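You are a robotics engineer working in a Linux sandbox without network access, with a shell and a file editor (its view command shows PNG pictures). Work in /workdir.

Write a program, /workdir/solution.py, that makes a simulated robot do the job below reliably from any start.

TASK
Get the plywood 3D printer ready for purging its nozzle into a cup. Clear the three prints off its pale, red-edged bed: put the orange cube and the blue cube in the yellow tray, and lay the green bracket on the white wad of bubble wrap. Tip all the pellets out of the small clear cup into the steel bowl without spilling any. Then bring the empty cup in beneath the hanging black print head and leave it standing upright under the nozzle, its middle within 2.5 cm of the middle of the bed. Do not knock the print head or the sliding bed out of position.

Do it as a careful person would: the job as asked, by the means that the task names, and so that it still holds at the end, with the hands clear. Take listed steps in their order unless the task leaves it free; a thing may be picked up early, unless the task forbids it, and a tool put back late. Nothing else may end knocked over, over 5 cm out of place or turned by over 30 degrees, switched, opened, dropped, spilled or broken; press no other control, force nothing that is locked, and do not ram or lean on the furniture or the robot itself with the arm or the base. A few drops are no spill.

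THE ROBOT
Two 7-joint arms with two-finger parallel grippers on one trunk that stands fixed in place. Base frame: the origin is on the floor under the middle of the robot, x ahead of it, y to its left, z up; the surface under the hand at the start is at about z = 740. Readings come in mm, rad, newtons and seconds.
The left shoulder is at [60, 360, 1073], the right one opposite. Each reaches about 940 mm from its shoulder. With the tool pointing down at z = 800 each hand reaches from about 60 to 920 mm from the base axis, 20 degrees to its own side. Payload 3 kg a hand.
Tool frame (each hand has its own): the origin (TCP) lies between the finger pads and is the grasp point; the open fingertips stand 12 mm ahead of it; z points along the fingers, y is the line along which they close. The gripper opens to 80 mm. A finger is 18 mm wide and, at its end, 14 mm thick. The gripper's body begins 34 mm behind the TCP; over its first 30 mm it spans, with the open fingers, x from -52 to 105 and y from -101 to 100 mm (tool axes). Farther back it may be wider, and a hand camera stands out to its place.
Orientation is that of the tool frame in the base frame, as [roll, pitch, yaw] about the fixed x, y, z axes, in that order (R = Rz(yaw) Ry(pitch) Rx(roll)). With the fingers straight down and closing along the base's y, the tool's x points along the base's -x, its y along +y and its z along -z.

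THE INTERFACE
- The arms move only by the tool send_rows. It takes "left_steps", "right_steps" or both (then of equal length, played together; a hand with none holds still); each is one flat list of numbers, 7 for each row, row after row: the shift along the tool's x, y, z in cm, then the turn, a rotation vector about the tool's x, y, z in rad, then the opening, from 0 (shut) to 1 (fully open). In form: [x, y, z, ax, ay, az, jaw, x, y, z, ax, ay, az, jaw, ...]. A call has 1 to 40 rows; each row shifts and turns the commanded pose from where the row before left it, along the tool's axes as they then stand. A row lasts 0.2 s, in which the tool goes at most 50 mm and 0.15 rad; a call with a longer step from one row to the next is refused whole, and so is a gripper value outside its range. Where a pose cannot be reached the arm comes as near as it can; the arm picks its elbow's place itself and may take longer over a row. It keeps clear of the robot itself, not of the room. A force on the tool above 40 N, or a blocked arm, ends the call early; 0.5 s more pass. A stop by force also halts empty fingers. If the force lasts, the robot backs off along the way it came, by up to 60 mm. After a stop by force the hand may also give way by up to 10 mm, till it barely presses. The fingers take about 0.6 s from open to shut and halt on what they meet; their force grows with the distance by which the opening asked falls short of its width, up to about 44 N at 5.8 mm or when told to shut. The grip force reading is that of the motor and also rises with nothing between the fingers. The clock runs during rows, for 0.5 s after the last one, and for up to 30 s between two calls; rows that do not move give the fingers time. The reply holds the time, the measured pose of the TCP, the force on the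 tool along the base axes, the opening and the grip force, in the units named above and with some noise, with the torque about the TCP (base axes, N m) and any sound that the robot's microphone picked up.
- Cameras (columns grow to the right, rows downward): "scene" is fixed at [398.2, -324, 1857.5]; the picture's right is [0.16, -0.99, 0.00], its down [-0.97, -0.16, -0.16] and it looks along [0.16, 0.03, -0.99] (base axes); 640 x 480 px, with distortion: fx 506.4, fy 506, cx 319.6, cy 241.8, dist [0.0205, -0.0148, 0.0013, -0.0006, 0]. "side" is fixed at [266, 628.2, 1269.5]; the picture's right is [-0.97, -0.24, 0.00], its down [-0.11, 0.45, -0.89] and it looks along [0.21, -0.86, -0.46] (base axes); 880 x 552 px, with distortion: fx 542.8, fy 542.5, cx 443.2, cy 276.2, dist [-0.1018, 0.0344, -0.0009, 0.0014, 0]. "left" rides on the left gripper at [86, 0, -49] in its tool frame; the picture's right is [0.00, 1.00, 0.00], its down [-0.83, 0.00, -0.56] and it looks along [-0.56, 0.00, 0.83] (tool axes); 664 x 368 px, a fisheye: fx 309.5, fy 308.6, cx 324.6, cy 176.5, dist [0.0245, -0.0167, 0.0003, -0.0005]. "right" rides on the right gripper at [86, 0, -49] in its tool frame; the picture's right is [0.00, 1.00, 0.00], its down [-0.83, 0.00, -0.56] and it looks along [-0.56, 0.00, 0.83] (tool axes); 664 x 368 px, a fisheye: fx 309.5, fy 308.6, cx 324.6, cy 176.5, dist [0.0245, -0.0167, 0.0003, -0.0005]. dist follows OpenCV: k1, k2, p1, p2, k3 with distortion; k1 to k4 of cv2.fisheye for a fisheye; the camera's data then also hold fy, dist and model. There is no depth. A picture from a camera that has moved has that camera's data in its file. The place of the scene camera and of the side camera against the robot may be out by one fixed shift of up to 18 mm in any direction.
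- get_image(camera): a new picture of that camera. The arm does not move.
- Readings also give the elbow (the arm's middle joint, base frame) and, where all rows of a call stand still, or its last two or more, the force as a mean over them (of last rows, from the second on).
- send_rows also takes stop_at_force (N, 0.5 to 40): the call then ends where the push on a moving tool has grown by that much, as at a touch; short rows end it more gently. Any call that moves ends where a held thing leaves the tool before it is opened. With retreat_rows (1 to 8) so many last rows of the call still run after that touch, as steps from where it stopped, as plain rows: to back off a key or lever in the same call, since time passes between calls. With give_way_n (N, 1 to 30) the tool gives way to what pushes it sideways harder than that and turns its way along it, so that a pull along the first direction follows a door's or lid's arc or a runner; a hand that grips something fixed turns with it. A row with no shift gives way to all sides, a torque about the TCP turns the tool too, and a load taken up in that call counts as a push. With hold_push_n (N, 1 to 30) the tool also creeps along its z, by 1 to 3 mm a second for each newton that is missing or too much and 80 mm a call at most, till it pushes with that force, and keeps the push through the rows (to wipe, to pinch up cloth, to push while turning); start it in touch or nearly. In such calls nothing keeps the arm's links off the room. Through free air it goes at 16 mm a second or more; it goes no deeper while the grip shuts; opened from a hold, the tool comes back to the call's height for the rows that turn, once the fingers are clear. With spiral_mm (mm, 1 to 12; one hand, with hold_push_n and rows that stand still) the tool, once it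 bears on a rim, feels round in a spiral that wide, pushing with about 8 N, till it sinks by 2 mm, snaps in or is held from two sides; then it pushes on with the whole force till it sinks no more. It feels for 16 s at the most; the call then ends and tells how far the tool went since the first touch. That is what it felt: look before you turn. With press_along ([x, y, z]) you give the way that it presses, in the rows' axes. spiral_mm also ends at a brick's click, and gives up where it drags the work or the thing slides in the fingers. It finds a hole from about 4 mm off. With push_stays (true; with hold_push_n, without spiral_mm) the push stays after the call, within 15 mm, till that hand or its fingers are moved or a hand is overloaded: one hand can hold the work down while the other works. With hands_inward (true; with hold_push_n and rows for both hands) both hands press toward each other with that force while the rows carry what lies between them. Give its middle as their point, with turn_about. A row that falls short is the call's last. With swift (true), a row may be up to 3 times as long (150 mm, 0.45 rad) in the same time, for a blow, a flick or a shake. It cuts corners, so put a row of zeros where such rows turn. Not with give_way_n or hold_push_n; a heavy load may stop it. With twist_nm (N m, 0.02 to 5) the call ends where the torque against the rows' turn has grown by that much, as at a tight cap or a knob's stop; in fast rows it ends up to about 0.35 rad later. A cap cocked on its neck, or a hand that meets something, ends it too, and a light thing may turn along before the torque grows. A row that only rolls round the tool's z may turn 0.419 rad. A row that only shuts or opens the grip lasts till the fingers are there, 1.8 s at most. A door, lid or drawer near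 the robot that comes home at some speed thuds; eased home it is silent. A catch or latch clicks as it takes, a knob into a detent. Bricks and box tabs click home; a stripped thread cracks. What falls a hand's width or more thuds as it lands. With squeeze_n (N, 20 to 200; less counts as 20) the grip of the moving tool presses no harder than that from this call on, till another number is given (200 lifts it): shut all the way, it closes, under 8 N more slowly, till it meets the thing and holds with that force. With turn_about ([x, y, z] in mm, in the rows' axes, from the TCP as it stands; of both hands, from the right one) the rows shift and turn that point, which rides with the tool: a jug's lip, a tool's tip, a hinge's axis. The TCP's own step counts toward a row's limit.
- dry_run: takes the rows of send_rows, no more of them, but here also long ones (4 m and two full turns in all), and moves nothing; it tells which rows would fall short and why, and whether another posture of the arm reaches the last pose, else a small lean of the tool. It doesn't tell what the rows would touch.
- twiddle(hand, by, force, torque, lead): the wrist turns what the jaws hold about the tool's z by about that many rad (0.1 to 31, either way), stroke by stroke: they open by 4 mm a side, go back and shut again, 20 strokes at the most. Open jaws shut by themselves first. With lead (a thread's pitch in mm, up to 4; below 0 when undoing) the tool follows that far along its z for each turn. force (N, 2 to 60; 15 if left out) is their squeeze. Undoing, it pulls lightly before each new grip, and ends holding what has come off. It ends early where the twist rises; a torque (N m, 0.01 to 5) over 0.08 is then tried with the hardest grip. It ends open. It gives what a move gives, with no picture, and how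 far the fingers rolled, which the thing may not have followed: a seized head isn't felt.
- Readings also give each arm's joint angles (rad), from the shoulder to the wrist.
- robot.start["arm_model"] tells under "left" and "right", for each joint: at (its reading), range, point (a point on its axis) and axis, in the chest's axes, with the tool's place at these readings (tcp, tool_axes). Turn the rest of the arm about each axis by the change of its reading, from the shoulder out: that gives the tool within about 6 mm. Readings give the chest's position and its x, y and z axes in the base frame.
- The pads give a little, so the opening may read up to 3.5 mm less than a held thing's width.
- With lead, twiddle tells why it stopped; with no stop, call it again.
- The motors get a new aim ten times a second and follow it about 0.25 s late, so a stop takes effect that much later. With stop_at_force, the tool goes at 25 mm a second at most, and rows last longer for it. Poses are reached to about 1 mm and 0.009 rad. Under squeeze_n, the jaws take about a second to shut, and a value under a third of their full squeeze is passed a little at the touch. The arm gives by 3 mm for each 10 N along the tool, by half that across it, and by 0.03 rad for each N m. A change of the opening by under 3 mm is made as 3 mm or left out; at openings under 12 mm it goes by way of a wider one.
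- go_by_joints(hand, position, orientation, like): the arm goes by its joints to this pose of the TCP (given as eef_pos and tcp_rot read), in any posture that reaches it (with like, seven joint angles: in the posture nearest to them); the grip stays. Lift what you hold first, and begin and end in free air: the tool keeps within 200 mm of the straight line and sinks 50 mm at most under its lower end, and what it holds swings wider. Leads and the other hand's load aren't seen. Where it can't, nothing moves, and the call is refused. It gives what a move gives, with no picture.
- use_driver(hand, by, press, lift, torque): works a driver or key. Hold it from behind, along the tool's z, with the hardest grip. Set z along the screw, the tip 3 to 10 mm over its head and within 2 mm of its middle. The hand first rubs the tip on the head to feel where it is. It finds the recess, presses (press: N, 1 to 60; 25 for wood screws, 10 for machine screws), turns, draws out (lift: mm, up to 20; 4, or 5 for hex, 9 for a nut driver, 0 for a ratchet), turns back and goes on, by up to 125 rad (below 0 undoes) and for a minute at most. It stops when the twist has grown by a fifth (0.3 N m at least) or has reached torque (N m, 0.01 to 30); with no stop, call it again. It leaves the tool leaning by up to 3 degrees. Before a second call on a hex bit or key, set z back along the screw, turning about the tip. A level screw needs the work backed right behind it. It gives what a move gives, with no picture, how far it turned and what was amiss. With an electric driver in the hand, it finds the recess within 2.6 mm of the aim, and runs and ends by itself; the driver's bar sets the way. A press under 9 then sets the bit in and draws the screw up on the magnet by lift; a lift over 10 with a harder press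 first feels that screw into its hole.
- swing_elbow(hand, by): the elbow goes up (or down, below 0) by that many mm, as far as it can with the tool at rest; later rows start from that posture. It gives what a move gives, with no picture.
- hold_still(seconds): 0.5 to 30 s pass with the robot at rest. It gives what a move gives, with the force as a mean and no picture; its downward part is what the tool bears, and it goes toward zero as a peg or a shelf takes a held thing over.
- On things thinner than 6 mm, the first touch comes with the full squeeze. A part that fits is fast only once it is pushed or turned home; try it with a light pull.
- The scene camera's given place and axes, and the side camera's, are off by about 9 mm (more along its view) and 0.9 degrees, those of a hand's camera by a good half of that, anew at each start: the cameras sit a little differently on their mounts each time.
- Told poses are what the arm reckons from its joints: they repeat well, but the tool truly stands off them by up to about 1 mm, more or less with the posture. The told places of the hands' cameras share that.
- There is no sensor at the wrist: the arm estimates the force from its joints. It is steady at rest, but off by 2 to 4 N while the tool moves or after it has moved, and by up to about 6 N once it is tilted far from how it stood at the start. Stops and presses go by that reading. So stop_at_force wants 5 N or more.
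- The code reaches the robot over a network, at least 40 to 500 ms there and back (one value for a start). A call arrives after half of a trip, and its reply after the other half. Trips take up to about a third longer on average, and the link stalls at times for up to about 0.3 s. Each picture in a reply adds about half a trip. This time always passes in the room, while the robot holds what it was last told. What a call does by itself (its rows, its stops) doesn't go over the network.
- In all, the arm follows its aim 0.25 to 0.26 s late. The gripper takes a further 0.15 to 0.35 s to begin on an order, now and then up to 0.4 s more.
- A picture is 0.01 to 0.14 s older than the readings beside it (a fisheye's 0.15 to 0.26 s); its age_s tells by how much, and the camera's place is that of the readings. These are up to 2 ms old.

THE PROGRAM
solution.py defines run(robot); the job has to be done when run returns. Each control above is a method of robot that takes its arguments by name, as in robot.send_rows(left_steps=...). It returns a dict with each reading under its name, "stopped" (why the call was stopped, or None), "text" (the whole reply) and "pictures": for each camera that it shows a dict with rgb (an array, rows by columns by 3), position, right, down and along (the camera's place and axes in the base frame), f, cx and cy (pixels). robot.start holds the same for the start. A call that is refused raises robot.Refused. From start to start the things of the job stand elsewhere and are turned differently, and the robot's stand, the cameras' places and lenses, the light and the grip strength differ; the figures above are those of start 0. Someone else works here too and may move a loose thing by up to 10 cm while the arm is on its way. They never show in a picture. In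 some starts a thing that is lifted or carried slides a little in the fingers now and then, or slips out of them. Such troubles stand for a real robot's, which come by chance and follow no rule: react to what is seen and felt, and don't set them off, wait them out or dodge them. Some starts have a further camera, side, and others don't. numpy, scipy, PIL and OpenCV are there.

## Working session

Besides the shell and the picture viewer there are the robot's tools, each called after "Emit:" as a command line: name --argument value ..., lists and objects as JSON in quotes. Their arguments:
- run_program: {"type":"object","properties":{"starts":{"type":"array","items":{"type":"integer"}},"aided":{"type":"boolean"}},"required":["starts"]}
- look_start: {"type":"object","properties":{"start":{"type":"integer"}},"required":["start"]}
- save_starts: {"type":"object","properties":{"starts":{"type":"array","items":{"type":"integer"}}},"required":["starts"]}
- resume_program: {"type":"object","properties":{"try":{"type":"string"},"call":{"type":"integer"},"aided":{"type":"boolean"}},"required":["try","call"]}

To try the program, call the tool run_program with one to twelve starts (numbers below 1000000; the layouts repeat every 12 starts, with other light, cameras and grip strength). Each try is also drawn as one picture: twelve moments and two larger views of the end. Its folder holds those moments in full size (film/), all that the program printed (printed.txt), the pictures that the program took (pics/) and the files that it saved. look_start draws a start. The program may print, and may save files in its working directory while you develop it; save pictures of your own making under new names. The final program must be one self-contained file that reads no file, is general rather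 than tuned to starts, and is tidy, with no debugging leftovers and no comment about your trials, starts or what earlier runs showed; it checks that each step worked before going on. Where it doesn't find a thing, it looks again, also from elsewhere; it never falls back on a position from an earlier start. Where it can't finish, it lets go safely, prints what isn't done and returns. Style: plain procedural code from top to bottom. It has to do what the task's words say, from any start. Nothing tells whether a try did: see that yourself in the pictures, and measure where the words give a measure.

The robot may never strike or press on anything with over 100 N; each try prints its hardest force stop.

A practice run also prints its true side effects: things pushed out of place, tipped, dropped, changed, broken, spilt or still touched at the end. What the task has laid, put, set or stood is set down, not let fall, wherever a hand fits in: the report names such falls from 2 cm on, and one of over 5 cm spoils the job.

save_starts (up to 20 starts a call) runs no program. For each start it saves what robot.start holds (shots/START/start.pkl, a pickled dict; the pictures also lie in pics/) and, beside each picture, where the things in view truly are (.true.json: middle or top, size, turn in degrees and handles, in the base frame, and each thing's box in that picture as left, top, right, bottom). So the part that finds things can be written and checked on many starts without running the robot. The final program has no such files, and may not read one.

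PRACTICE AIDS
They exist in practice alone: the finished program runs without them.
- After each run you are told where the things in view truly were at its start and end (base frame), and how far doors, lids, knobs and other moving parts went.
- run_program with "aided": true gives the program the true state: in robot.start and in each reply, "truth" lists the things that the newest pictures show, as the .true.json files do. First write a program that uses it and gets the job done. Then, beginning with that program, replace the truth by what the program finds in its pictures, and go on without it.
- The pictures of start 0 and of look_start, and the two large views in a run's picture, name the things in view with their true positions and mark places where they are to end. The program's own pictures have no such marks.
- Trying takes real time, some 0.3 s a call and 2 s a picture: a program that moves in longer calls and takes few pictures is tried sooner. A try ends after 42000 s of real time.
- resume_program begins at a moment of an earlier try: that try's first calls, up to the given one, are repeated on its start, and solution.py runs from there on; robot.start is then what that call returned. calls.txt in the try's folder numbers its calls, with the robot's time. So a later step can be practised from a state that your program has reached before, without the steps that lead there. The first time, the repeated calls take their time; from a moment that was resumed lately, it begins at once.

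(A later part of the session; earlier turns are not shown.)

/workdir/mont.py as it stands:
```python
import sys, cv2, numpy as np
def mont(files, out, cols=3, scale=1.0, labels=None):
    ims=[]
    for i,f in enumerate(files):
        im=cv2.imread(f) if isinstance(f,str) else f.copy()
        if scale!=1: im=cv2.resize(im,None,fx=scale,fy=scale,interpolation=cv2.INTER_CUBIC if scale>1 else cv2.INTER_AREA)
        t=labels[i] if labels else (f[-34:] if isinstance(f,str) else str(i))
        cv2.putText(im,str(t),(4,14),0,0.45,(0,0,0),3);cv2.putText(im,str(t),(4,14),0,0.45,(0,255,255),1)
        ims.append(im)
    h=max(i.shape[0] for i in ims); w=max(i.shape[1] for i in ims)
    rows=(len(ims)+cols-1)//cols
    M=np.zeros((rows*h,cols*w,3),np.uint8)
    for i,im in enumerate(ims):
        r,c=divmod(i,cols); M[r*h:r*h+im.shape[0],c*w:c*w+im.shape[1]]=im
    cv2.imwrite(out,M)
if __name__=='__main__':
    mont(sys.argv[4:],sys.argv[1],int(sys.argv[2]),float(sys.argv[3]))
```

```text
truly, at the start (base frame, mm): test cube middle [739.0, -486.0, 827.0], turned 166.0 degrees; kitting tray floor top [470.0, 130.0, 743.0], turned 0.0 degrees; test cube middle [705.0, -569.0, 827.0], turned -29.0 degrees; printed bracket middle [772.0, -422.0, 832.0], turned -89.0 degrees; wad of bubble wrap middle [337.0, -484.0, 775.0], turned -98.0 degrees; pellet cup middle [414.0, -223.0, 780.0], turned 16.0 degrees; sorting bowl middle [427.0, -78.0, 763.0], turned 151.0 degrees; plywood printer bed middle [745.0, -455.0, 804.0], slid to 60.0 (shut -60.0, open 60.0); bike load selector dial middle [236.0, -591.0, 1100.0], turned to 0.0 degrees (shut 0.0, open 120.0); small carton middle [471.0, -362.0, 782.0], turned -90.0 degrees; plywood printer print head middle [726.0, -455.0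, 1132.0], slid to 0.0 (shut -120.0, open 120.0); bike desk middle [128.0, -750.0, 1136.0], slid to -0.0 (shut 0.0, open 100.0); tape roll middle [436.0, -628.0, 752.0], turned -90.0 degrees; ear muffs middle [535.0, -623.0, 809.0], turned -20.0 degrees; plywood printer gantry middle [759.0, -460.0, 1130.0], slid to 240.0 (shut 0.0, open 250.0); used glove middle [296.0, -664.0, 746.0], turned 110.0 degrees
truly, at the end (base frame, mm): test cube middle [463.0, 122.0, 759.0], turned 177.0 degrees; kitting tray floor top [470.0, 130.0, 743.0], turned 0.0 degrees; test cube middle [514.0, 135.0, 759.0], turned 19.0 degrees; printed bracket middle [341.0, -475.0, 828.0], turned 127.0 degrees; wad of bubble wrap middle [336.0, -486.0, 775.0], turned -97.0 degrees; pellet cup middle [739.0, -455.0, 852.0], turned 120.0 degrees; sorting bowl middle [427.0, -78.0, 763.0], turned 151.0 degrees; plywood printer bed middle [745.0, -455.0, 804.0], slid to 60.0 (shut -60.0, open 60.0); small carton middle [471.0, -362.0, 782.0], turned -90.0 degrees; plywood printer power switch middle [789.0, -283.0, 1034.0], turned to -0.0 degrees (shut 0.0, open 50.0); plywood printer print head middle [726.0, -455.0, 1132.0], slid to 0.0 (shut -120.0, open 120.0); plywood printer gantry middle [759.0, -460.0, 1130.0], slid to 240.0 (shut 0.0, open 250.0)
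truly, parts that move: plywood printer bed slides from -60 (shut) to 60 (open) mm: 60 at the start, 60 to 60 on the way, 60 at the end; bike load selector dial turns from 0 (shut) to 120 (open) degrees: 0 at the start, 0 to 0 on the way, 0 at the end; plywood printer print head slides from -120 (shut) to 120 (open) mm: 0 at the start, 0 to 0 on the way, 0 at the end; bike desk slides from 0 (shut) to 100 (open) mm: -0 at the start, -0 to -0 on the way, -0 at the end; plywood printer gantry slides from 0 (shut) to 250 (open) mm: 240 at the start, 240 to 240 on the way, 240 at the end; plywood printer power switch turns from 0 (shut) to 50 (open) degrees: -0 at the start, -0 to -0 on the way, -0 at the end; plywood printer home button slides from 0 (shut) to 3 (open) mm: -0 at the start, -0 to -0 on the way, -0 at the end; bike desk clamp knob turns from 0 (shut) to 180 (open) degrees: 180 at the start, 180 to 180 on the way, 180 at the end
Clearing the orange cube: the orange cube slipped out of the fingers.
Clearing the bracket: the bracket slipped out of the fingers.
Done.

start 112: the program ran to its end; ended at 307 s after 179 calls; force stops 0; side effects: none; picture: runs/015_start112/film.png
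truly, at the start (base frame, mm): test cube middle [697.0, -522.0, 827.0], turned 120.0 degrees; kitting tray floor top [362.0, 189.0, 743.0], turned 8.0 degrees; test cube middle [716.0, -421.0, 827.0], turned -35.0 degrees; printed bracket middle [738.0, -337.0, 832.0], turned 154.0 degrees; wad of bubble wrap middle [337.0, -434.0, 775.0], turned -98.0 degrees; pellet cup middle [337.0, -1.0, 780.0], turned 36.0 degrees; sorting bowl middle [470.0, -31.0, 763.0], turned 74.0 degrees; plywood printer bed middle [745.0, -405.0, 804.0], slid to 60.0 (shut -60.0, open 60.0); bike load selector dial middle [236.0, -541.0, 1100.0], turned to 0.0 degrees (shut 0.0, open 120.0); bike desk middle [128.0, -700.0, 1136.0], slid to -0.0 (shut 0.0, open 100.0); plywood printer power switch middle [789.0, -233.0, 1034.0], turned to -0.0 degrees (shut 0.0, open 50.0); packed sleeping bag middle [885.0, 50.0, 1103.0], turned -90.0 degrees; filament feed tube middle [536.0, -729.0, 1250.0]; small carton middle [471.0, -312.0, 782.0], turned -90.0 degrees; plywood printer print head middle [726.0, -405.0, 1132.0], slid to 0.0 (shut -120.0, open 120.0)
truly, at the end (base frame, mm): test cube middle [347.0, 182.0, 759.0], turned -168.0 degrees; kitting tray floor top [362.0, 189.0, 743.0], turned 8.0 degrees; test cube middle [397.0, 190.0, 759.0], turned 84.0 degrees; printed bracket middle [327.0, -440.0, 826.0], turned 11.0 degrees; wad of bubble wrap middle [337.0, -434.0, 775.0], turned -98.0 degrees; pellet cup middle [741.0, -405.0, 852.0], turned 129.0 degrees; sorting bowl middle [470.0, -31.0, 763.0], turned 74.0 degrees; plywood printer bed middle [745.0, -405.0, 804.0], slid to 60.0 (shut -60.0, open 60.0); small carton middle [471.0, -312.0, 782.0], turned -90.0 degrees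; plywood printer power switch middle [789.0, -233.0, 1034.0], turned to -0.0 degrees (shut 0.0, open 50.0); plywood printer print head middle [726.0, -405.0, 1132.0], slid to 0.0 (shut -120.0, open 120.0); plywood printer gantry middle [759.0, -410.0, 1130.0], slid to 240.0 (shut 0.0, open 250.0)
truly, parts that move: plywood printer bed slides from -60 (shut) to 60 (open) mm: 60 at the start, 60 to 60 on the way, 60 at the end; bike load selector dial turns from 0 (shut) to 120 (open) degrees: 0 at the start, 0 to 0 on the way, 0 at the end; bike desk slides from 0 (shut) to 100 (open) mm: -0 at the start, -0 to -0 on the way, -0 at the end; plywood printer power switch turns from 0 (shut) to 50 (open) degrees: -0 at the start, -0 to -0 on the way, -0 at the end; plywood printer print head slides from -120 (shut) to 120 (open) mm: 0 at the start, 0 to 0 on the way, 0 at the end; plywood printer gantry slides from 0 (shut) to 250 (open) mm: 240 at the start, 240 to 240 on the way, 240 at the end; plywood printer home button slides from 0 (shut) to 3 (open) mm: -0 at the start, -0 to -0 on the way, -0 at the end; enclosure left door turns from 0 (shut) to 120 (open) degrees: 41 at the start, 41 to 41 on the way, 41 at the end
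Done.

start 113: the program ran to its end; ended at 370 s after 197 calls; force stops 0; side effects: none; picture: runs/015_start113/film.png
truly, at the start (base frame, mm): test cube middle [749.0, -365.0, 827.0], turned 0.0 degrees; kitting tray floor top [470.0, 180.0, 743.0], turned 0.0 degrees; test cube middle [800.0, -443.0, 827.0], turned -2.0 degrees; printed bracket middle [691.0, -397.0, 832.0], turned -155.0 degrees; wad of bubble wrap middle [337.0, -434.0, 775.0], turned -98.0 degrees; pellet cup middle [464.0, -140.0, 780.0], turned -107.0 degrees; sorting bowl middle [379.0, 23.0, 763.0], turned -166.0 degrees; plywood printer bed middle [745.0, -405.0, 804.0], slid to 60.0 (shut -60.0, open 60.0); bike load selector dial middle [236.0, -541.0, 1100.0], turned to 0.0 degrees (shut 0.0, open 120.0); bike desk middle [128.0, -700.0, 1136.0], slid to -0.0 (shut 0.0, open 100.0); kitting tray middle [470.0, 180.0, 755.0], turned 0.0 degrees; packed sleeping bag middle [885.0, 50.0, 1103.0], turned -90.0 degrees; plywood printer power switch middle [789.0, -233.0, 1034.0], turned to -0.0 degrees (shut 0.0, open 50.0); plywood printer print head middle [726.0, -405.0, 1132.0], slid to 0.0 (shut -120.0, open 120.0); small carton middle [471.0, -312.0, 782.0], turned -90.0 degrees; filament feed tube middle [536.0, -729.0, 1250.0]
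truly, at the end (base frame, mm): test cube middle [466.0, 177.0, 759.0], turned -2.0 degrees; kitting tray floor top [470.0, 180.0, 743.0], turned 0.0 degrees; test cube middle [416.0, 188.0, 759.0], turned -1.0 degrees; printed bracket middle [344.0, -429.0, 827.0], turned 95.0 degrees; wad of bubble wrap middle [337.0, -434.0, 775.0], turned -98.0 degrees; pellet cup middle [741.0, -408.0, 852.0], turned -27.0 degrees; sorting bowl middle [379.0, 23.0, 763.0], turned -166.0 degrees; plywood printer bed middle [745.0, -405.0, 804.0], slid to 60.0 (shut -60.0, open 60.0); small carton middle [471.0, -312.0, 782.0], turned -90.0 degrees; plywood printer power switch middle [789.0, -233.0, 1034.0], turned to -0.0 degrees (shut 0.0, open 50.0); plywood printer print head middle [726.0, -405.0, 1132.0], slid to 0.0 (shut -120.0, open 120.0); plywood printer gantry middle [759.0, -410.0, 1130.0], slid to 240.0 (shut 0.0, open 250.0)
truly, parts that move: plywood printer bed slides from -60 (shut) to 60 (open) mm: 60 at the start, 60 to 60 on the way, 60 at the end; bike load selector dial turns from 0 (shut) to 120 (open) degrees: 0 at the start, 0 to 0 on the way, 0 at the end; bike desk slides from 0 (shut) to 100 (open) mm: -0 at the start, -0 to -0 on the way, -0 at the end; plywood printer power switch turns from 0 (shut) to 50 (open) degrees: -0 at the start, -0 to -0 on the way, -0 at the end; plywood printer print head slides from -120 (shut) to 120 (open) mm: 0 at the start, 0 to 0 on the way, 0 at the end; plywood printer gantry slides from 0 (shut) to 250 (open) mm: 240 at the start, 240 to 240 on the way, 240 at the end; plywood printer home button slides from 0 (shut) to 3 (open) mm: -0 at the start, -0 to -0 on the way, -0 at the end; bike desk clamp knob turns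 from 0 (shut) to 180 (open) degrees: 180 at the start, 180 to 180 on the way, 180 at the end
Clearing the orange cube: the orange cube slipped out of the fingers.
Done.

start 114: the program ran to its end; ended at 292 s after 178 calls; force stops 0; side effects: none; picture: runs/015_start114/film.png
truly, at the start (base frame, mm): test cube middle [778.0, -332.0, 827.0], turned -82.0 degrees; kitting tray floor top [418.0, 185.0, 743.0], turned -26.0 degrees; test cube middle [663.0, -460.0, 827.0], turned 52.0 degrees; printed bracket middle [667.0, -340.0, 832.0], turned -167.0 degrees; wad of bubble wrap middle [337.0, -434.0, 775.0], turned -98.0 degrees; pellet cup middle [331.0, -115.0, 780.0], turned -53.0 degrees; sorting bowl middle [470.0, -10.0, 763.0], turned -90.0 degrees; plywood printer bed middle [745.0, -405.0, 804.0], slid to 60.0 (shut -60.0, open 60.0); bike load selector dial middle [236.0, -541.0, 1100.0], turned to 0.0 degrees (shut 0.0, open 120.0); small carton middle [471.0, -312.0, 782.0], turned -90.0 degrees; packed sleeping bag middle [885.0, 50.0, 1103.0], turned -90.0 degrees; bike desk middle [128.0, -700.0, 1136.0], slid to -0.0 (shut 0.0, open 100.0); plywood printer power switch middle [789.0, -233.0, 1034.0], turned to -0.0 degrees (shut 0.0, open 50.0); tape roll middle [436.0, -578.0, 752.0], turned -90.0 degrees; used glove middle [296.0, -614.0, 746.0], turned 110.0 degrees; bike desk clamp knob middle [90.0, -643.0, 847.0], turned to 180.0 degrees (shut 0.0, open 180.0)
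truly, at the end (base frame, mm): test cube middle [421.0, 175.0, 759.0], turned -31.0 degrees; kitting tray floor top [418.0, 185.0, 743.0], turned -26.0 degrees; test cube middle [380.0, 207.0, 759.0], turned 53.0 degrees; printed bracket middle [346.0, -429.0, 828.0], turned 99.0 degrees; wad of bubble wrap middle [337.0, -434.0, 775.0], turned -98.0 degrees; pellet cup middle [740.0, -407.0, 852.0], turned 100.0 degrees; sorting bowl middle [470.0, -10.0, 763.0], turned -90.0 degrees; plywood printer bed middle [745.0, -405.0, 804.0], slid to 60.0 (shut -60.0, open 60.0); small carton middle [471.0, -312.0, 782.0], turned -90.0 degrees; plywood printer power switch middle [789.0, -233.0, 1034.0], turned to -0.0 degrees (shut 0.0, open 50.0); plywood printer print head middle [726.0, -405.0, 1132.0], slid to 0.0 (shut -120.0, open 120.0); plywood printer gantry middle [759.0, -410.0, 1130.0], slid to 240.0 (shut 0.0, open 250.0); bike load selector dial middle [236.0, -541.0, 1100.0], turned to 0.0 degrees (shut 0.0, open 120.0)
truly, parts that move: plywood printer bed slides from -60 (shut) to 60 (open) mm: 60 at the start, 60 to 60 on the way, 60 at the end; bike load selector dial turns from 0 (shut) to 120 (open) degrees: 0 at the start, 0 to 0 on the way, 0 at the end; bike desk slides from 0 (shut) to 100 (open) mm: -0 at the start, -0 to -0 on the way, -0 at the end; plywood printer power switch turns from 0 (shut) to 50 (open) degrees: -0 at the start, -0 to -0 on the way, -0 at the end; bike desk clamp knob turns from 0 (shut) to 180 (open) degrees: 180 at the start, 180 to 180 on the way, 180 at the end; plywood printer print head slides from -120 (shut) to 120 (open) mm: 0 at the start, 0 to 0 on the way, 0 at the end; plywood printer gantry slides from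 0 (shut) to 250 (open) mm: 240 at the start, 240 to 240 on the way, 240 at the end; enclosure left door turns from 0 (shut) to 120 (open) degrees: 41 at the start, 41 to 41 on the way, 41 at the end
Done.

start 115: the program ran to its end; ended at 329 s after 196 calls; force stops 0; side effects: none; picture: runs/015_start115/film.png
truly, at the start (base frame, mm): test cube middle [736.0, -517.0, 827.0], turned 89.0 degrees; kitting tray floor top [471.0, 156.0, 743.0], turned 14.0 degrees; test cube middle [787.0, -460.0, 827.0], turned -37.0 degrees; printed bracket middle [759.0, -295.0, 832.0], turned -60.0 degrees; wad of bubble wrap middle [337.0, -434.0, 775.0], turned -98.0 degrees; pellet cup middle [378.0, -221.0, 780.0], turned 113.0 degrees; sorting bowl middle [419.0, -32.0, 763.0], turned 81.0 degrees; plywood printer bed middle [745.0, -405.0, 804.0], slid to 60.0 (shut -60.0, open 60.0); bike load selector dial middle [236.0, -541.0, 1100.0], turned to 0.0 degrees (shut 0.0, open 120.0); packed sleeping bag middle [885.0, 50.0, 1103.0], turned -90.0 degrees; plywood printer power switch middle [789.0, -233.0, 1034.0], turned to -0.0 degrees (shut 0.0, open 50.0); camping carton middle [845.0, 70.0, 849.0], turned -90.0 degrees; kitting tray middle [471.0, 156.0, 755.0], turned 14.0 degrees; plywood printer print head middle [726.0, -405.0, 1132.0], slid to 0.0 (shut -120.0, open 120.0); bike desk middle [128.0, -700.0, 1136.0], slid to -0.0 (shut 0.0, open 100.0); filament feed tube middle [536.0, -729.0, 1250.0]
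truly, at the end (base frame, mm): test cube middle [476.0, 150.0, 759.0], turned 74.0 degrees; kitting tray floor top [471.0, 156.0, 743.0], turned 14.0 degrees; test cube middle [421.0, 140.0, 759.0], turned 14.0 degrees; printed bracket middle [341.0, -434.0, 827.0], turned 82.0 degrees; wad of bubble wrap middle [337.0, -434.0, 775.0], turned -98.0 degrees; pellet cup middle [741.0, -405.0, 852.0], turned 149.0 degrees; sorting bowl middle [419.0, -32.0, 763.0], turned 81.0 degrees; plywood printer bed middle [745.0, -405.0, 804.0], slid to 60.0 (shut -60.0, open 60.0); small carton middle [471.0, -312.0, 782.0], turned -90.0 degrees; plywood printer power switch middle [789.0, -233.0, 1034.0], turned to -0.0 degrees (shut 0.0, open 50.0); plywood printer print head middle [726.0, -405.0, 1132.0], slid to 0.0 (shut -120.0, open 120.0); plywood printer gantry middle [759.0, -410.0, 1130.0], slid to 240.0 (shut 0.0, open 250.0); kitting tray middle [471.0, 156.0, 755.0], turned 14.0 degrees
truly, parts that move: plywood printer bed slides from -60 (shut) to 60 (open) mm: 60 at the start, 60 to 60 on the way, 60 at the end; bike load selector dial turns from 0 (shut) to 120 (open) degrees: 0 at the start, 0 to 0 on the way, 0 at the end; plywood printer power switch turns from 0 (shut) to 50 (open) degrees: -0 at the start, -0 to -0 on the way, -0 at the end; plywood printer print head slides from -120 (shut) to 120 (open) mm: 0 at the start, 0 to 0 on the way, 0 at the end; bike desk slides from 0 (shut) to 100 (open) mm: -0 at the start, -0 to -0 on the way, -0 at the end; plywood printer gantry slides from 0 (shut) to 250 (open) mm: 240 at the start, 240 to 240 on the way, 240 at the end; bike desk clamp knob turns from 0 (shut) to 180 (open) degrees: 180 at the start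, 180 to 180 on the way, 180 at the end; enclosure left door turns from 0 (shut) to 120 (open) degrees: 41 at the start, 41 to 41 on the way, 41 at the end
Done.

start 116: the program ran to its end; ended at 343 s after 176 calls; force stops 0; side effects: none; picture: runs/015_start116/film.png
truly, at the start (base frame, mm): test cube middle [768.0, -495.0, 827.0], turned -7.0 degrees; kitting tray floor top [399.0, 99.0, 743.0], turned 20.0 degrees; test cube middle [710.0, -537.0, 827.0], turned -168.0 degrees; printed bracket middle [587.0, -515.0, 832.0], turned 14.0 degrees; wad of bubble wrap middle [287.0, -534.0, 775.0], turned -98.0 degrees; pellet cup middle [348.0, -263.0, 780.0], turned 93.0 degrees; sorting bowl middle [389.0, -96.0, 763.0], turned 113.0 degrees; plywood printer bed middle [695.0, -505.0, 804.0], slid to 60.0 (shut -60.0, open 60.0); plywood printer print head middle [676.0, -505.0, 1132.0], slid to 0.0 (shut -120.0, open 120.0); plywood printer gantry middle [709.0, -510.0, 1130.0], slid to 240.0 (shut 0.0, open 250.0); small carton middle [421.0, -412.0, 782.0], turned -90.0 degrees; kitting tray middle [399.0, 99.0, 755.0], turned 20.0 degrees; filament feed tube middle [486.0, -829.0, 1250.0]; ear muffs middle [485.0, -673.0, 809.0], turned -20.0 degrees; plywood printer power switch middle [739.0, -333.0, 1034.0], turned to -0.0 degrees (shut 0.0, open 50.0); tape roll middle [386.0, -678.0, 752.0], turned -90.0 degrees
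truly, at the end (base frame, mm): test cube middle [405.0, 98.0, 759.0], turned -5.0 degrees; kitting tray floor top [399.0, 99.0, 743.0], turned 20.0 degrees; test cube middle [350.0, 77.0, 759.0], turned -161.0 degrees; printed bracket middle [277.0, -532.0, 826.0], turned -82.0 degrees; wad of bubble wrap middle [287.0, -534.0, 775.0], turned -98.0 degrees; pellet cup middle [692.0, -507.0, 852.0], turned -175.0 degrees; sorting bowl middle [389.0, -96.0, 763.0], turned 113.0 degrees; plywood printer bed middle [695.0, -505.0, 804.0], slid to 60.0 (shut -60.0, open 60.0); small carton middle [421.0, -412.0, 782.0], turned -90.0 degrees; plywood printer power switch middle [739.0, -333.0, 1034.0], turned to -0.0 degrees (shut 0.0, open 50.0); plywood printer print head middle [676.0, -505.0, 1132.0], slid to 0.0 (shut -120.0, open 120.0); plywood printer gantry middle [709.0, -510.0, 1130.0], slid to 240.0 (shut 0.0, open 250.0)
truly, parts that move: plywood printer bed slides from -60 (shut) to 60 (open) mm: 60 at the start, 60 to 60 on the way, 60 at the end; plywood printer print head slides from -120 (shut) to 120 (open) mm: 0 at the start, 0 to 0 on the way, 0 at the end; plywood printer gantry slides from 0 (shut) to 250 (open) mm: 240 at the start, 240 to 240 on the way, 240 at the end; plywood printer power switch turns from 0 (shut) to 50 (open) degrees: -0 at the start, -0 to -0 on the way, -0 at the end; plywood printer home button slides from 0 (shut) to 3 (open) mm: -0 at the start, -0 to -0 on the way, -0 at the end; bike desk clamp knob turns from 0 (shut) to 180 (open) degrees: 180 at the start, 180 to 180 on the way, 180 at the end; enclosure left door turns from 0 (shut) to 120 (open) degrees: 41 at the start, 41 to 41 on the way, 41 at the end; bike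 desk steady screw turns from 0 (shut) to 180 (open) degrees: 180 at the start, 180 to 180 on the way, 180 at the end
Done.

start 117: the program ran to its end; ended at 372 s after 194 calls; force stops 0; side effects: none; picture: runs/015_start117/film.png
truly, at the start (base frame, mm): test cube middle [665.0, -411.0, 827.0], turned 90.0 degrees; kitting tray floor top [470.0, 130.0, 743.0], turned 0.0 degrees; test cube middle [738.0, -369.0, 827.0], turned -46.0 degrees; printed bracket middle [646.0, -354.0, 832.0], turned -57.0 degrees; wad of bubble wrap middle [337.0, -484.0, 775.0], turned -98.0 degrees; pellet cup middle [358.0, -18.0, 780.0], turned 72.0 degrees; sorting bowl middle [393.0, -190.0, 763.0], turned -151.0 degrees; plywood printer bed middle [745.0, -455.0, 804.0], slid to 60.0 (shut -60.0, open 60.0); bike load selector dial middle [236.0, -591.0, 1100.0], turned to 0.0 degrees (shut 0.0, open 120.0); packed sleeping bag middle [885.0, 0.0, 1103.0], turned -90.0 degrees; plywood printer power switch middle [789.0, -283.0, 1034.0], turned to -0.0 degrees (shut 0.0, open 50.0); bike desk middle [128.0, -750.0, 1136.0], slid to -0.0 (shut 0.0, open 100.0); plywood printer print head middle [726.0, -455.0, 1132.0], slid to 0.0 (shut -120.0, open 120.0); camping carton middle [845.0, 20.0, 849.0], turned -90.0 degrees; small carton middle [471.0, -362.0, 782.0], turned -90.0 degrees; kitting tray middle [470.0, 130.0, 755.0], turned 0.0 degrees
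truly, at the end (base frame, mm): test cube middle [461.0, 122.0, 759.0], turned -104.0 degrees; kitting tray floor top [470.0, 130.0, 743.0], turned 0.0 degrees; test cube middle [517.0, 130.0, 759.0], turned -75.0 degrees; printed bracket middle [339.0, -478.0, 827.0], turned 100.0 degrees; wad of bubble wrap middle [337.0, -484.0, 775.0], turned -98.0 degrees; pellet cup middle [743.0, -459.0, 852.0], turned -135.0 degrees; sorting bowl middle [393.0, -190.0, 763.0], turned -151.0 degrees; plywood printer bed middle [745.0, -455.0, 804.0], slid to 60.0 (shut -60.0, open 60.0); small carton middle [471.0, -362.0, 782.0], turned -90.0 degrees; plywood printer power switch middle [789.0, -283.0, 1034.0], turned to -0.0 degrees (shut 0.0, open 50.0); plywood printer print head middle [726.0, -455.0, 1132.0], slid to 0.0 (shut -120.0, open 120.0); plywood printer gantry middle [759.0, -460.0, 1130.0], slid to 240.0 (shut 0.0, open 250.0)
truly, parts that move: plywood printer bed slides from -60 (shut) to 60 (open) mm: 60 at the start, 60 to 60 on the way, 60 at the end; bike load selector dial turns from 0 (shut) to 120 (open) degrees: 0 at the start, 0 to 0 on the way, 0 at the end; plywood printer power switch turns from 0 (shut) to 50 (open) degrees: -0 at the start, -0 to -0 on the way, -0 at the end; bike desk slides from 0 (shut) to 100 (open) mm: -0 at the start, -0 to -0 on the way, -0 at the end; plywood printer print head slides from -120 (shut) to 120 (open) mm: 0 at the start, 0 to 0 on the way, 0 at the end; plywood printer gantry slides from 0 (shut) to 250 (open) mm: 240 at the start, 240 to 240 on the way, 240 at the end; enclosure left door turns from 0 (shut) to 120 (open) degrees: 41 at the start, 41 to 41 on the way, 41 at the end; bike desk clamp knob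 turns from 0 (shut) to 180 (open) degrees: 180 at the start, 180 to 180 on the way, 180 at the end
Clearing the blue cube: the blue cube slipped out of the fingers.
Done.

start 118: the program ran to its end; ended at 392 s after 228 calls; force stops 0; side effects: none; picture: runs/015_start118/film.png
truly, at the start (base frame, mm): test cube middle [750.0, -362.0, 827.0], turned -56.0 degrees; kitting tray floor top [421.0, 168.0, 743.0], turned -118.0 degrees; test cube middle [668.0, -348.0, 827.0], turned -76.0 degrees; printed bracket middle [624.0, -417.0, 832.0], turned -33.0 degrees; wad of bubble wrap middle [337.0, -434.0, 775.0], turned -98.0 degrees; pellet cup middle [324.0, -153.0, 780.0], turned -47.0 degrees; sorting bowl middle [466.0, -37.0, 763.0], turned -170.0 degrees; plywood printer bed middle [745.0, -405.0, 804.0], slid to 60.0 (shut -60.0, open 60.0); bike load selector dial middle [236.0, -541.0, 1100.0], turned to 0.0 degrees (shut 0.0, open 120.0); small carton middle [471.0, -312.0, 782.0], turned -90.0 degrees; plywood printer power switch middle [789.0, -233.0, 1034.0], turned to -0.0 degrees (shut 0.0, open 50.0); bike desk middle [128.0, -700.0, 1136.0], slid to -0.0 (shut 0.0, open 100.0); packed sleeping bag middle [885.0, 50.0, 1103.0], turned -90.0 degrees; tape roll middle [436.0, -578.0, 752.0], turned -90.0 degrees; used glove middle [296.0, -614.0, 746.0], turned 110.0 degrees; bike desk clamp knob middle [90.0, -643.0, 847.0], turned to 180.0 degrees (shut 0.0, open 180.0)
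truly, at the end (base frame, mm): test cube middle [425.0, 184.0, 759.0], turned -11.0 degrees; kitting tray floor top [421.0, 168.0, 743.0], turned -118.0 degrees; test cube middle [409.0, 137.0, 759.0], turned -45.0 degrees; printed bracket middle [336.0, -428.0, 827.0], turned 98.0 degrees; wad of bubble wrap middle [338.0, -434.0, 775.0], turned -98.0 degrees; pellet cup middle [741.0, -406.0, 852.0], turned 66.0 degrees; sorting bowl middle [466.0, -37.0, 763.0], turned -170.0 degrees; plywood printer bed middle [745.0, -405.0, 804.0], slid to 60.0 (shut -60.0, open 60.0); small carton middle [471.0, -312.0, 782.0], turned -90.0 degrees; plywood printer print head middle [726.0, -405.0, 1132.0], slid to 0.0 (shut -120.0, open 120.0); plywood printer gantry middle [759.0, -410.0, 1130.0], slid to 240.0 (shut 0.0, open 250.0); kitting tray middle [421.0, 168.0, 755.0], turned -118.0 degrees
truly, parts that move: plywood printer bed slides from -60 (shut) to 60 (open) mm: 60 at the start, 60 to 60 on the way, 60 at the end; bike load selector dial turns from 0 (shut) to 120 (open) degrees: 0 at the start, 0 to 0 on the way, 0 at the end; plywood printer power switch turns from 0 (shut) to 50 (open) degrees: -0 at the start, -0 to -0 on the way, -0 at the end; bike desk slides from 0 (shut) to 100 (open) mm: -0 at the start, -0 to -0 on the way, -0 at the end; bike desk clamp knob turns from 0 (shut) to 180 (open) degrees: 180 at the start, 180 to 180 on the way, 180 at the end; plywood printer print head slides from -120 (shut) to 120 (open) mm: 0 at the start, 0 to 0 on the way, 0 at the end; plywood printer gantry slides from 0 (shut) to 250 (open) mm: 240 at the start, 240 to 240 on the way, 240 at the end; plywood printer home button slides from 0 (shut) to 3 (open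) mm: -0 at the start, -0 to -0 on the way, -0 at the end
Clearing the blue cube: the blue cube slipped out of the fingers.
Standing the cup: the cup slipped out of the fingers.
Done.

start 119: the program ran to its end; ended at 619 s after 331 calls; force stops 0; side effects: none; picture: runs/015_start119/film.png
truly, at the start (base frame, mm): test cube middle [663.0, -473.0, 827.0], turned 67.0 degrees; kitting tray floor top [397.0, 147.0, 743.0], turned -174.0 degrees; test cube middle [676.0, -549.0, 827.0], turned 124.0 degrees; printed bracket middle [578.0, -509.0, 832.0], turned -95.0 degrees; wad of bubble wrap middle [287.0, -484.0, 775.0], turned -98.0 degrees; pellet cup middle [349.0, -216.0, 780.0], turned -105.0 degrees; sorting bowl middle [406.0, -38.0, 763.0], turned -128.0 degrees; plywood printer bed middle [695.0, -455.0, 804.0], slid to 60.0 (shut -60.0, open 60.0); bike load selector dial middle [186.0, -591.0, 1100.0], turned to 0.0 degrees (shut 0.0, open 120.0); plywood printer print head middle [676.0, -455.0, 1132.0], slid to 0.0 (shut -120.0, open 120.0); filament feed tube middle [486.0, -779.0, 1250.0]; packed sleeping bag middle [835.0, 0.0, 1103.0], turned -90.0 degrees; plywood printer power switch middle [739.0, -283.0, 1034.0], turned to -0.0 degrees (shut 0.0, open 50.0); bike desk middle [78.0, -750.0, 1136.0], slid to -0.0 (shut 0.0, open 100.0); plywood printer gantry middle [709.0, -460.0, 1130.0], slid to 240.0 (shut 0.0, open 250.0); small carton middle [421.0, -362.0, 782.0], turned -90.0 degrees
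truly, at the end (base frame, mm): test cube middle [382.0, 138.0, 759.0], turned 37.0 degrees; kitting tray floor top [397.0, 147.0, 743.0], turned -174.0 degrees; test cube middle [447.0, 149.0, 759.0], turned 143.0 degrees; printed bracket middle [284.0, -474.0, 827.0], turned -159.0 degrees; wad of bubble wrap middle [287.0, -484.0, 775.0], turned -98.0 degrees; pellet cup middle [690.0, -457.0, 852.0], turned -14.0 degrees; sorting bowl middle [406.0, -38.0, 763.0], turned -128.0 degrees; plywood printer bed middle [695.0, -455.0, 804.0], slid to 60.0 (shut -60.0, open 60.0); small carton middle [421.0, -362.0, 782.0], turned -90.0 degrees; plywood printer power switch middle [739.0, -283.0, 1034.0], turned to -0.0 degrees (shut 0.0, open 50.0); plywood printer print head middle [676.0, -455.0, 1132.0], slid to 0.0 (shut -120.0, open 120.0); plywood printer gantry middle [709.0, -460.0, 1130.0], slid to 240.0 (shut 0.0, open 250.0); bike load selector dial middle [186.0, -591.0, 1100.0], turned to 0.0 degrees (shut 0.0, open 120.0)
truly, parts that move: plywood printer bed slides from -60 (shut) to 60 (open) mm: 60 at the start, 60 to 60 on the way, 60 at the end; bike load selector dial turns from 0 (shut) to 120 (open) degrees: 0 at the start, 0 to 0 on the way, 0 at the end; plywood printer print head slides from -120 (shut) to 120 (open) mm: 0 at the start, 0 to 0 on the way, 0 at the end; plywood printer power switch turns from 0 (shut) to 50 (open) degrees: -0 at the start, -0 to -0 on the way, -0 at the end; bike desk slides from 0 (shut) to 100 (open) mm: -0 at the start, -0 to -0 on the way, -0 at the end; plywood printer gantry slides from 0 (shut) to 250 (open) mm: 240 at the start, 240 to 240 on the way, 240 at the end; enclosure left door turns from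 0 (shut) to 120 (open) degrees: 41 at the start, 41 to 41 on the way, 41 at the end; plywood printer home button slides from 0 (shut) to 3 (open) mm: -0 at the start, -0 to -0 on the way, -0 at the end
Clearing the orange cube: the orange cube slipped out of the fingers.
Righting the orange cube: the orange cube slipped out of the fingers.
Done.
```

```bash
cd /workdir; grep -n -B4 -A1 "left the tool" runs/015_start109/calls.txt | cut -c1-220; echo; head -3 runs/015_start118/calls.txt | cut -c1-200; ls runs/015_start118 runs/015_start118/pics | tail -28 | grep png | tr '\n' ' '
```

```text
1 1.5 s go_by_joints
2 4.5 s go_by_joints
3 6.3 s send_rows
134_right.png 141_right.png 156_right.png 162_right.png 169_right.png 181_right.png 188_right.png 195_right.png 201_right.png 212_right.png 223_right.png 243_right.png 258_right.png 265_right.png 
```

View /workdir/runs/015_start109/film.png

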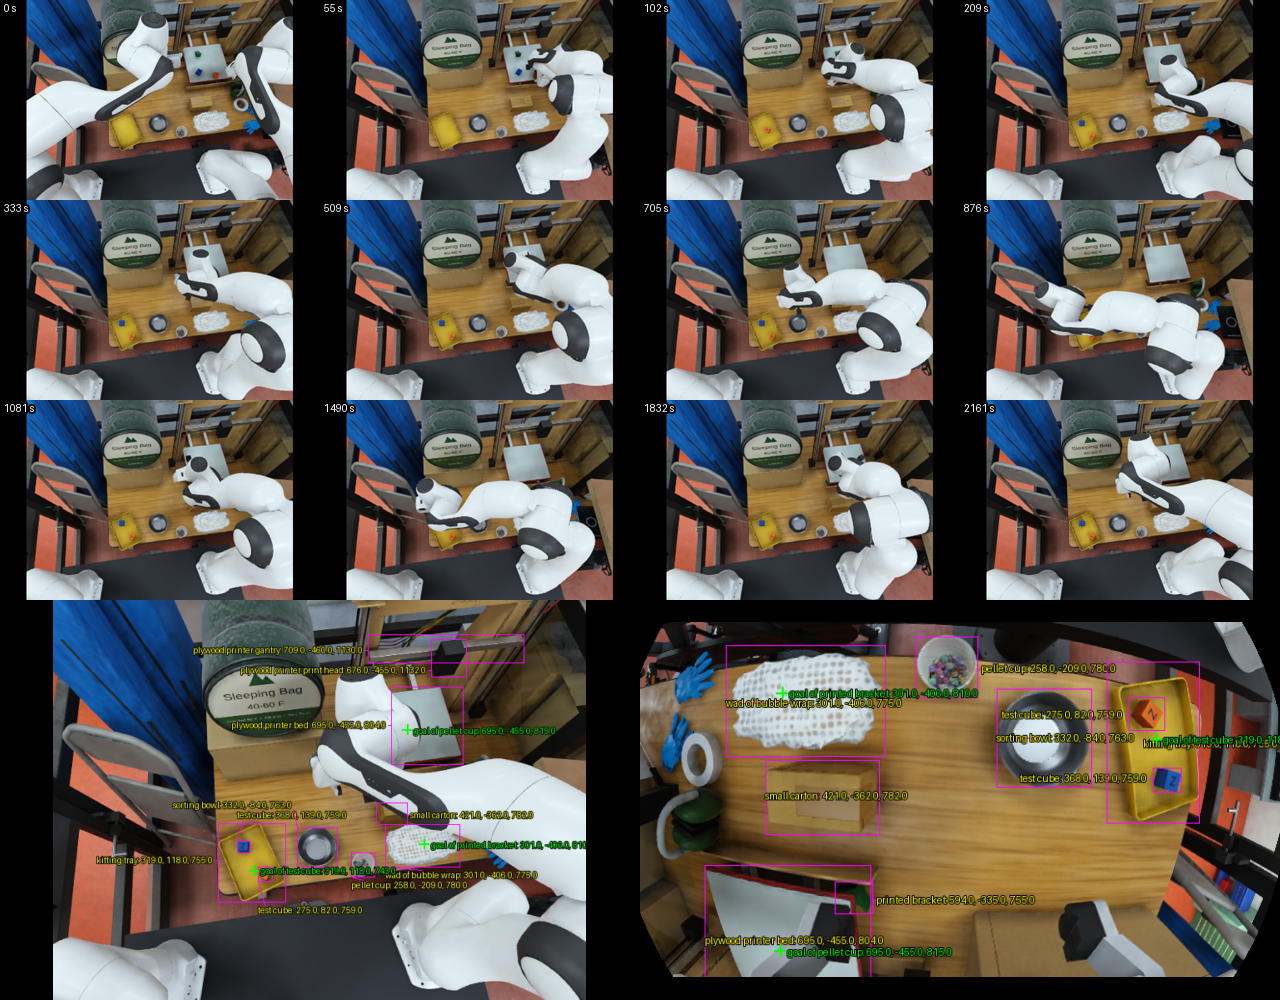

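```bash
cd /workdir && python3 - <<'EOF'
import glob,json,numpy as np
for d,bed,sl in (('runs/015_start109',(695,-455,0),slice(9,16)),('runs/015_start118',(745,-405,0),slice(-9,None))):
    F=sorted(glob.glob(d+'/pics/*_right.json'),key=lambda f:int(f.split('/')[-1].split('_')[0]))[1:]
    calls=[l.split() for l in open(d+'/calls.txt')]; G=[c for c in calls if 'get_image' in c[-1]]
    for f,g in list(zip(F,G))[sl]:
        c=json.load(open(f)); print(f[-18:],g[:2],(np.array(c['position'])-bed).round(),np.round(c['along'],2))
EOF
sed -n '88,112p' runs/015_start109/calls.txt | awk '{printf "%s:%s:%s ",$1,$2,substr($4,1,4)}'; echo; sed -n '172,215p' runs/015_start118/calls.txt | awk '{printf "%s:%s:%s ",$1,$2,substr($4,1,4)}'; python3 mont.py tmp/m.png 2 0.7 runs/015_start118/pics/{201,212,223,243}_right.png
```

```text
ics/086_right.json ['69', '110.4'] [-231.  582.  840.] [-0.77  0.09 -0.63]
ics/094_right.json ['75', '122.0'] [-231.  583.  840.] [-0.78  0.09 -0.63]
ics/108_right.json ['87', '142.0'] [ 54.  40. 982.] [ 0.32  0.08 -0.94]
ics/120_right.json ['97', '159.9'] [-136.  193. 1015.] [ 0.03 -0.09 -1.  ]
ics/124_right.json ['100', '167.0'] [-84. 187. 958.] [-0.1  -0.25 -0.96]
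ics/130_right.json ['105', '176.1'] [-399.  286. 1036.] [ 0.21  0.17 -0.96]
ics/135_right.json ['109', '186.3'] [-275.  562.  966.] [-0.19 -0.04 -0.98]
ics/181_right.json ['151', '272.2'] [-323.  -13.  884.] [-0.88 -0.13 -0.46]
ics/188_right.json ['157', '283.8'] [-316.  -10.  883.] [-0.88 -0.13 -0.46]
ics/195_right.json ['163', '294.6'] [-182.  332. 1020.] [-0.34  0.13 -0.93]
ics/201_right.json ['169', '305.7'] [-356.  291.  990.] [-0.13 -0.16 -0.98]
ics/212_right.json ['179', '322.2'] [-313.  248.  826.] [-0.98  0.05 -0.17]
ics/223_right.json ['189', '340.0'] [-426.  239.  938.] [ 0.05  0.62 -0.78]
ics/243_right.json ['208', '362.4'] [-426.  239.  939.] [ 0.06  0.62 -0.79]
ics/258_right.json ['222', '382.9'] [ -59.   40. 1014.] [ 0.09 -0.07 -0.99]
ics/265_right.json ['228', '391.6'] [-348.  266. 1141.] [ 0.18 -0.01 -0.98]
88:146.6:send 89:148.4:send 90:150.4:send 91:152.3:go_b 92:154.0:go_b 93:156.0:send 94:157.3:go_b 95:158.6:go_b 96:159.8:hold 97:159.9:get_ 98:165.9:go_b 99:166.9:hold 100:167.0:get_ 101:171.8:go_b 102:173.2:go_b 103:174.9:go_b 104:176.0:hold 105:176.1:get_ 106:183.4:go_b 107:185.2:go_b 108:186.3:hold 109:186.3:get_ 110:192.2:go_b 111:194.1:go_b 112:195.1:hold 
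172:314.2:go_b 173:315.5:go_b 174:317.4:go_b 175:318.7:go_b 176:320.0:go_b 177:320.9:go_b 178:322.0:hold 179:322.2:get_ 180:326.9:send 181:328.8:send 182:330.8:send 183:332.7:go_b 184:334.2:go_b 185:335.7:go_b 186:337.2:go_b 187:338.7:go_b 188:339.9:hold 189:340.0:get_ 190:342.1:go_b 191:343.4:go_b 192:344.4:go_b 193:345.4:go_b 194:346.3:go_b 195:347.3:go_b 196:348.2:go_b 197:349.2:go_b 198:350.2:go_b 199:351.2:go_b 200:352.1:go_b 201:353.1:go_b 202:355.2:hold 203:356.6:go_b 204:358.0:go_b 205:359.7:go_b 206:361.2:go_b 207:362.3:hold 208:362.4:get_ 209:364.6:go_b 210:365.7:go_b 211:366.9:go_b 212:368.0:go_b 213:369.7:go_b 214:371.3:go_b 215:372.7:send 
```

View /workdir/tmp/m.png

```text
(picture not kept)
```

```bash
cd /workdir && for s in 118 117 116; do tail -16 runs/015_start$s/calls.txt | awk '{printf "%s:%s:%s ",$1,$2,substr($4,1,4)}'; echo; done; grep -h "left the tool" runs/0*/printed.txt | grep -v "^ *#" | sed 's/stopped.*measured one//' | cut -c1-100 | head -40
```

```text
213:369.7:go_b 214:371.3:go_b 215:372.7:send 216:374.3:send 217:376.6:go_b 218:378.3:go_b 219:380.0:go_b 220:381.7:go_b 221:382.8:hold 222:382.9:get_ 223:385.9:go_b 224:387.3:go_b 225:388.9:go_b 226:390.2:go_b 227:391.4:hold 228:391.6:get_ 
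179:346.9:send 180:349.0:send 181:350.6:go_b 182:352.3:go_b 183:354.1:go_b 184:355.9:go_b 185:357.6:go_b 186:359.0:hold 187:359.4:get_ 188:363.1:go_b 189:364.7:go_b 190:366.3:go_b 191:368.1:go_b 192:369.8:go_b 193:371.2:hold 194:371.6:get_ 
161:318.3:send 162:320.2:send 163:322.4:send 164:324.1:go_b 165:325.7:go_b 166:327.2:go_b 167:328.7:go_b 168:330.3:go_b 169:331.7:hold 170:332.1:get_ 171:336.0:go_b 172:337.7:go_b 173:339.3:go_b 174:340.8:go_b 175:342.2:hold 176:342.6:get_ 
 25.8 #19 send_rows '}
 59.0 #38 go_by_joints '}
 81.6 #50 go_by_joints  [660.9, -462.1, 879.3] [1.2, 0.2, -0.4] 0.0 {}
114.3 #68 send_rows  [670.0, -485.6, 879.4] [-0.1, -1.6, -0.8] 0.0 {}
 63.9 #38 send_rows  [733.5, -493.0, 884.3] [-1.4, 1.0, 1.3] 0.0 {}
167.3 #88 go_by_joints  [664.1, -384.2, 892.7] [-0.6, -0.6, 0.6] 0.0 {}
195.8 #102 send_rows  [701.6, -365.8, 877.7] [-0.2, -0.8, -1.8] 0.0 {}
245.7 #128 go_by_joints  [649.6, -387.1, 870.1] [-2.2, 0.1, -0.3] 0.0 {}
 75.9 #47 go_by_joints  [737.0, -494.6, 881.9] [-0.7, -2.3, -1.7] 0.0 {}
304.5 #176 send_rows  [671.8, -378.0, 880.1] [1.4, -0.2, -0.1] 0.0 {}
467.7 #260 send_rows  [673.7, -381.4, 881.1] [0.1, -1.3, -1.2] 0.0 {}
602.5 #338 send_rows  [677.8, -419.0, 890.6] [2.8, -1.0, 0.0] 0.0 {}
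131.4 #70 go_by_joints  [578.4, -344.4, 888.7] [0.9, -0.6, 0.8] 1.3 {'heard': 'thud'}
137.3 #77 send_rows  [704.6, -568.2, 883.1] [-0.2, 0.7, 1.1] 20.0 {}
225.5 #124 go_by_joints  [565.8, -435.1, 902.9] [0.6, -0.9, -1.4] 0.0 {'heard': 'thud'}
328.8 #174 go_by_joints  [670.7, -452.1, 886.2] [-0.5, 0.5, 0.5] 0.0 {}
170.1 #90 send_rows  [693.2, -398.8, 881.3] [2.2, 0.8, 0.7] 19.9 {}
123.6 #74 go_by_joints  [502.7, -253.9, 975.5] [-1.5, 0.6, 2.1] 0.0 {'heard': 'thud'}
 74.3 #37 send_rows  [665.7, -407.4, 870.0] [-0.9, -0.2, 0.2] 0.0 {}
167.8 #79 go_by_joints  [605.6, -225.2, 924.6] [-0.6, 0.2, 0.4] 0.0 {'heard': 'thud'}
```

```bash
cd /workdir && cat g2.py && python3 mont.py tmp/m.png 2 1 runs/015_start109/pics/{120,124}_right.png
```

```text
"""map of the places on the table from which a dropped print can be picked: g2.py layout name"""
import mock,core as C,pickle,numpy as np,sys
from multiprocessing import Pool
s=int(sys.argv[1]); name=sys.argv[2]; st=pickle.load(open(f'shots/{s}/start.pkl','rb')); arm=C.arm_model(st,'right'); bed,W=mock.layout(s)
for n in C.PRINTS: W.pop(n)
job=dict(arm=arm,reply=st,things=W,held=None,bed=dict(at=bed,turn=0.))
def one(a):
    at=np.r_[bed[:2]+a,740.]; W.pop(name,0); at[2]=C.resting_height(job,name,at[:1],at[1:2])[0]
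    if C.free_space(C.obstacles(job),(at+C.UP*15)[None],at[2])[0]<17: return ' ##'
    W[name]=dict(at=at,turn=np.random.uniform(0,360),size=C.SIZE[name],views=[1])
    try: q=C.plan_grasp(job,name); return '%3.0f'%(C.forward(arm,q)[0][0,2]-at[2]) if at[2]<742 else '  ^'
    except RuntimeError: return '  -'
Y=range(660,-200,-30); X=range(-20,-480,-30); R=iter(Pool(2).map(one,[(x,y) for x in X for y in Y],4))
print('    ',''.join('%3d'%(y//10) for y in Y))
for x in X: print('%4d'%x,''.join(next(R) for y in Y))
```

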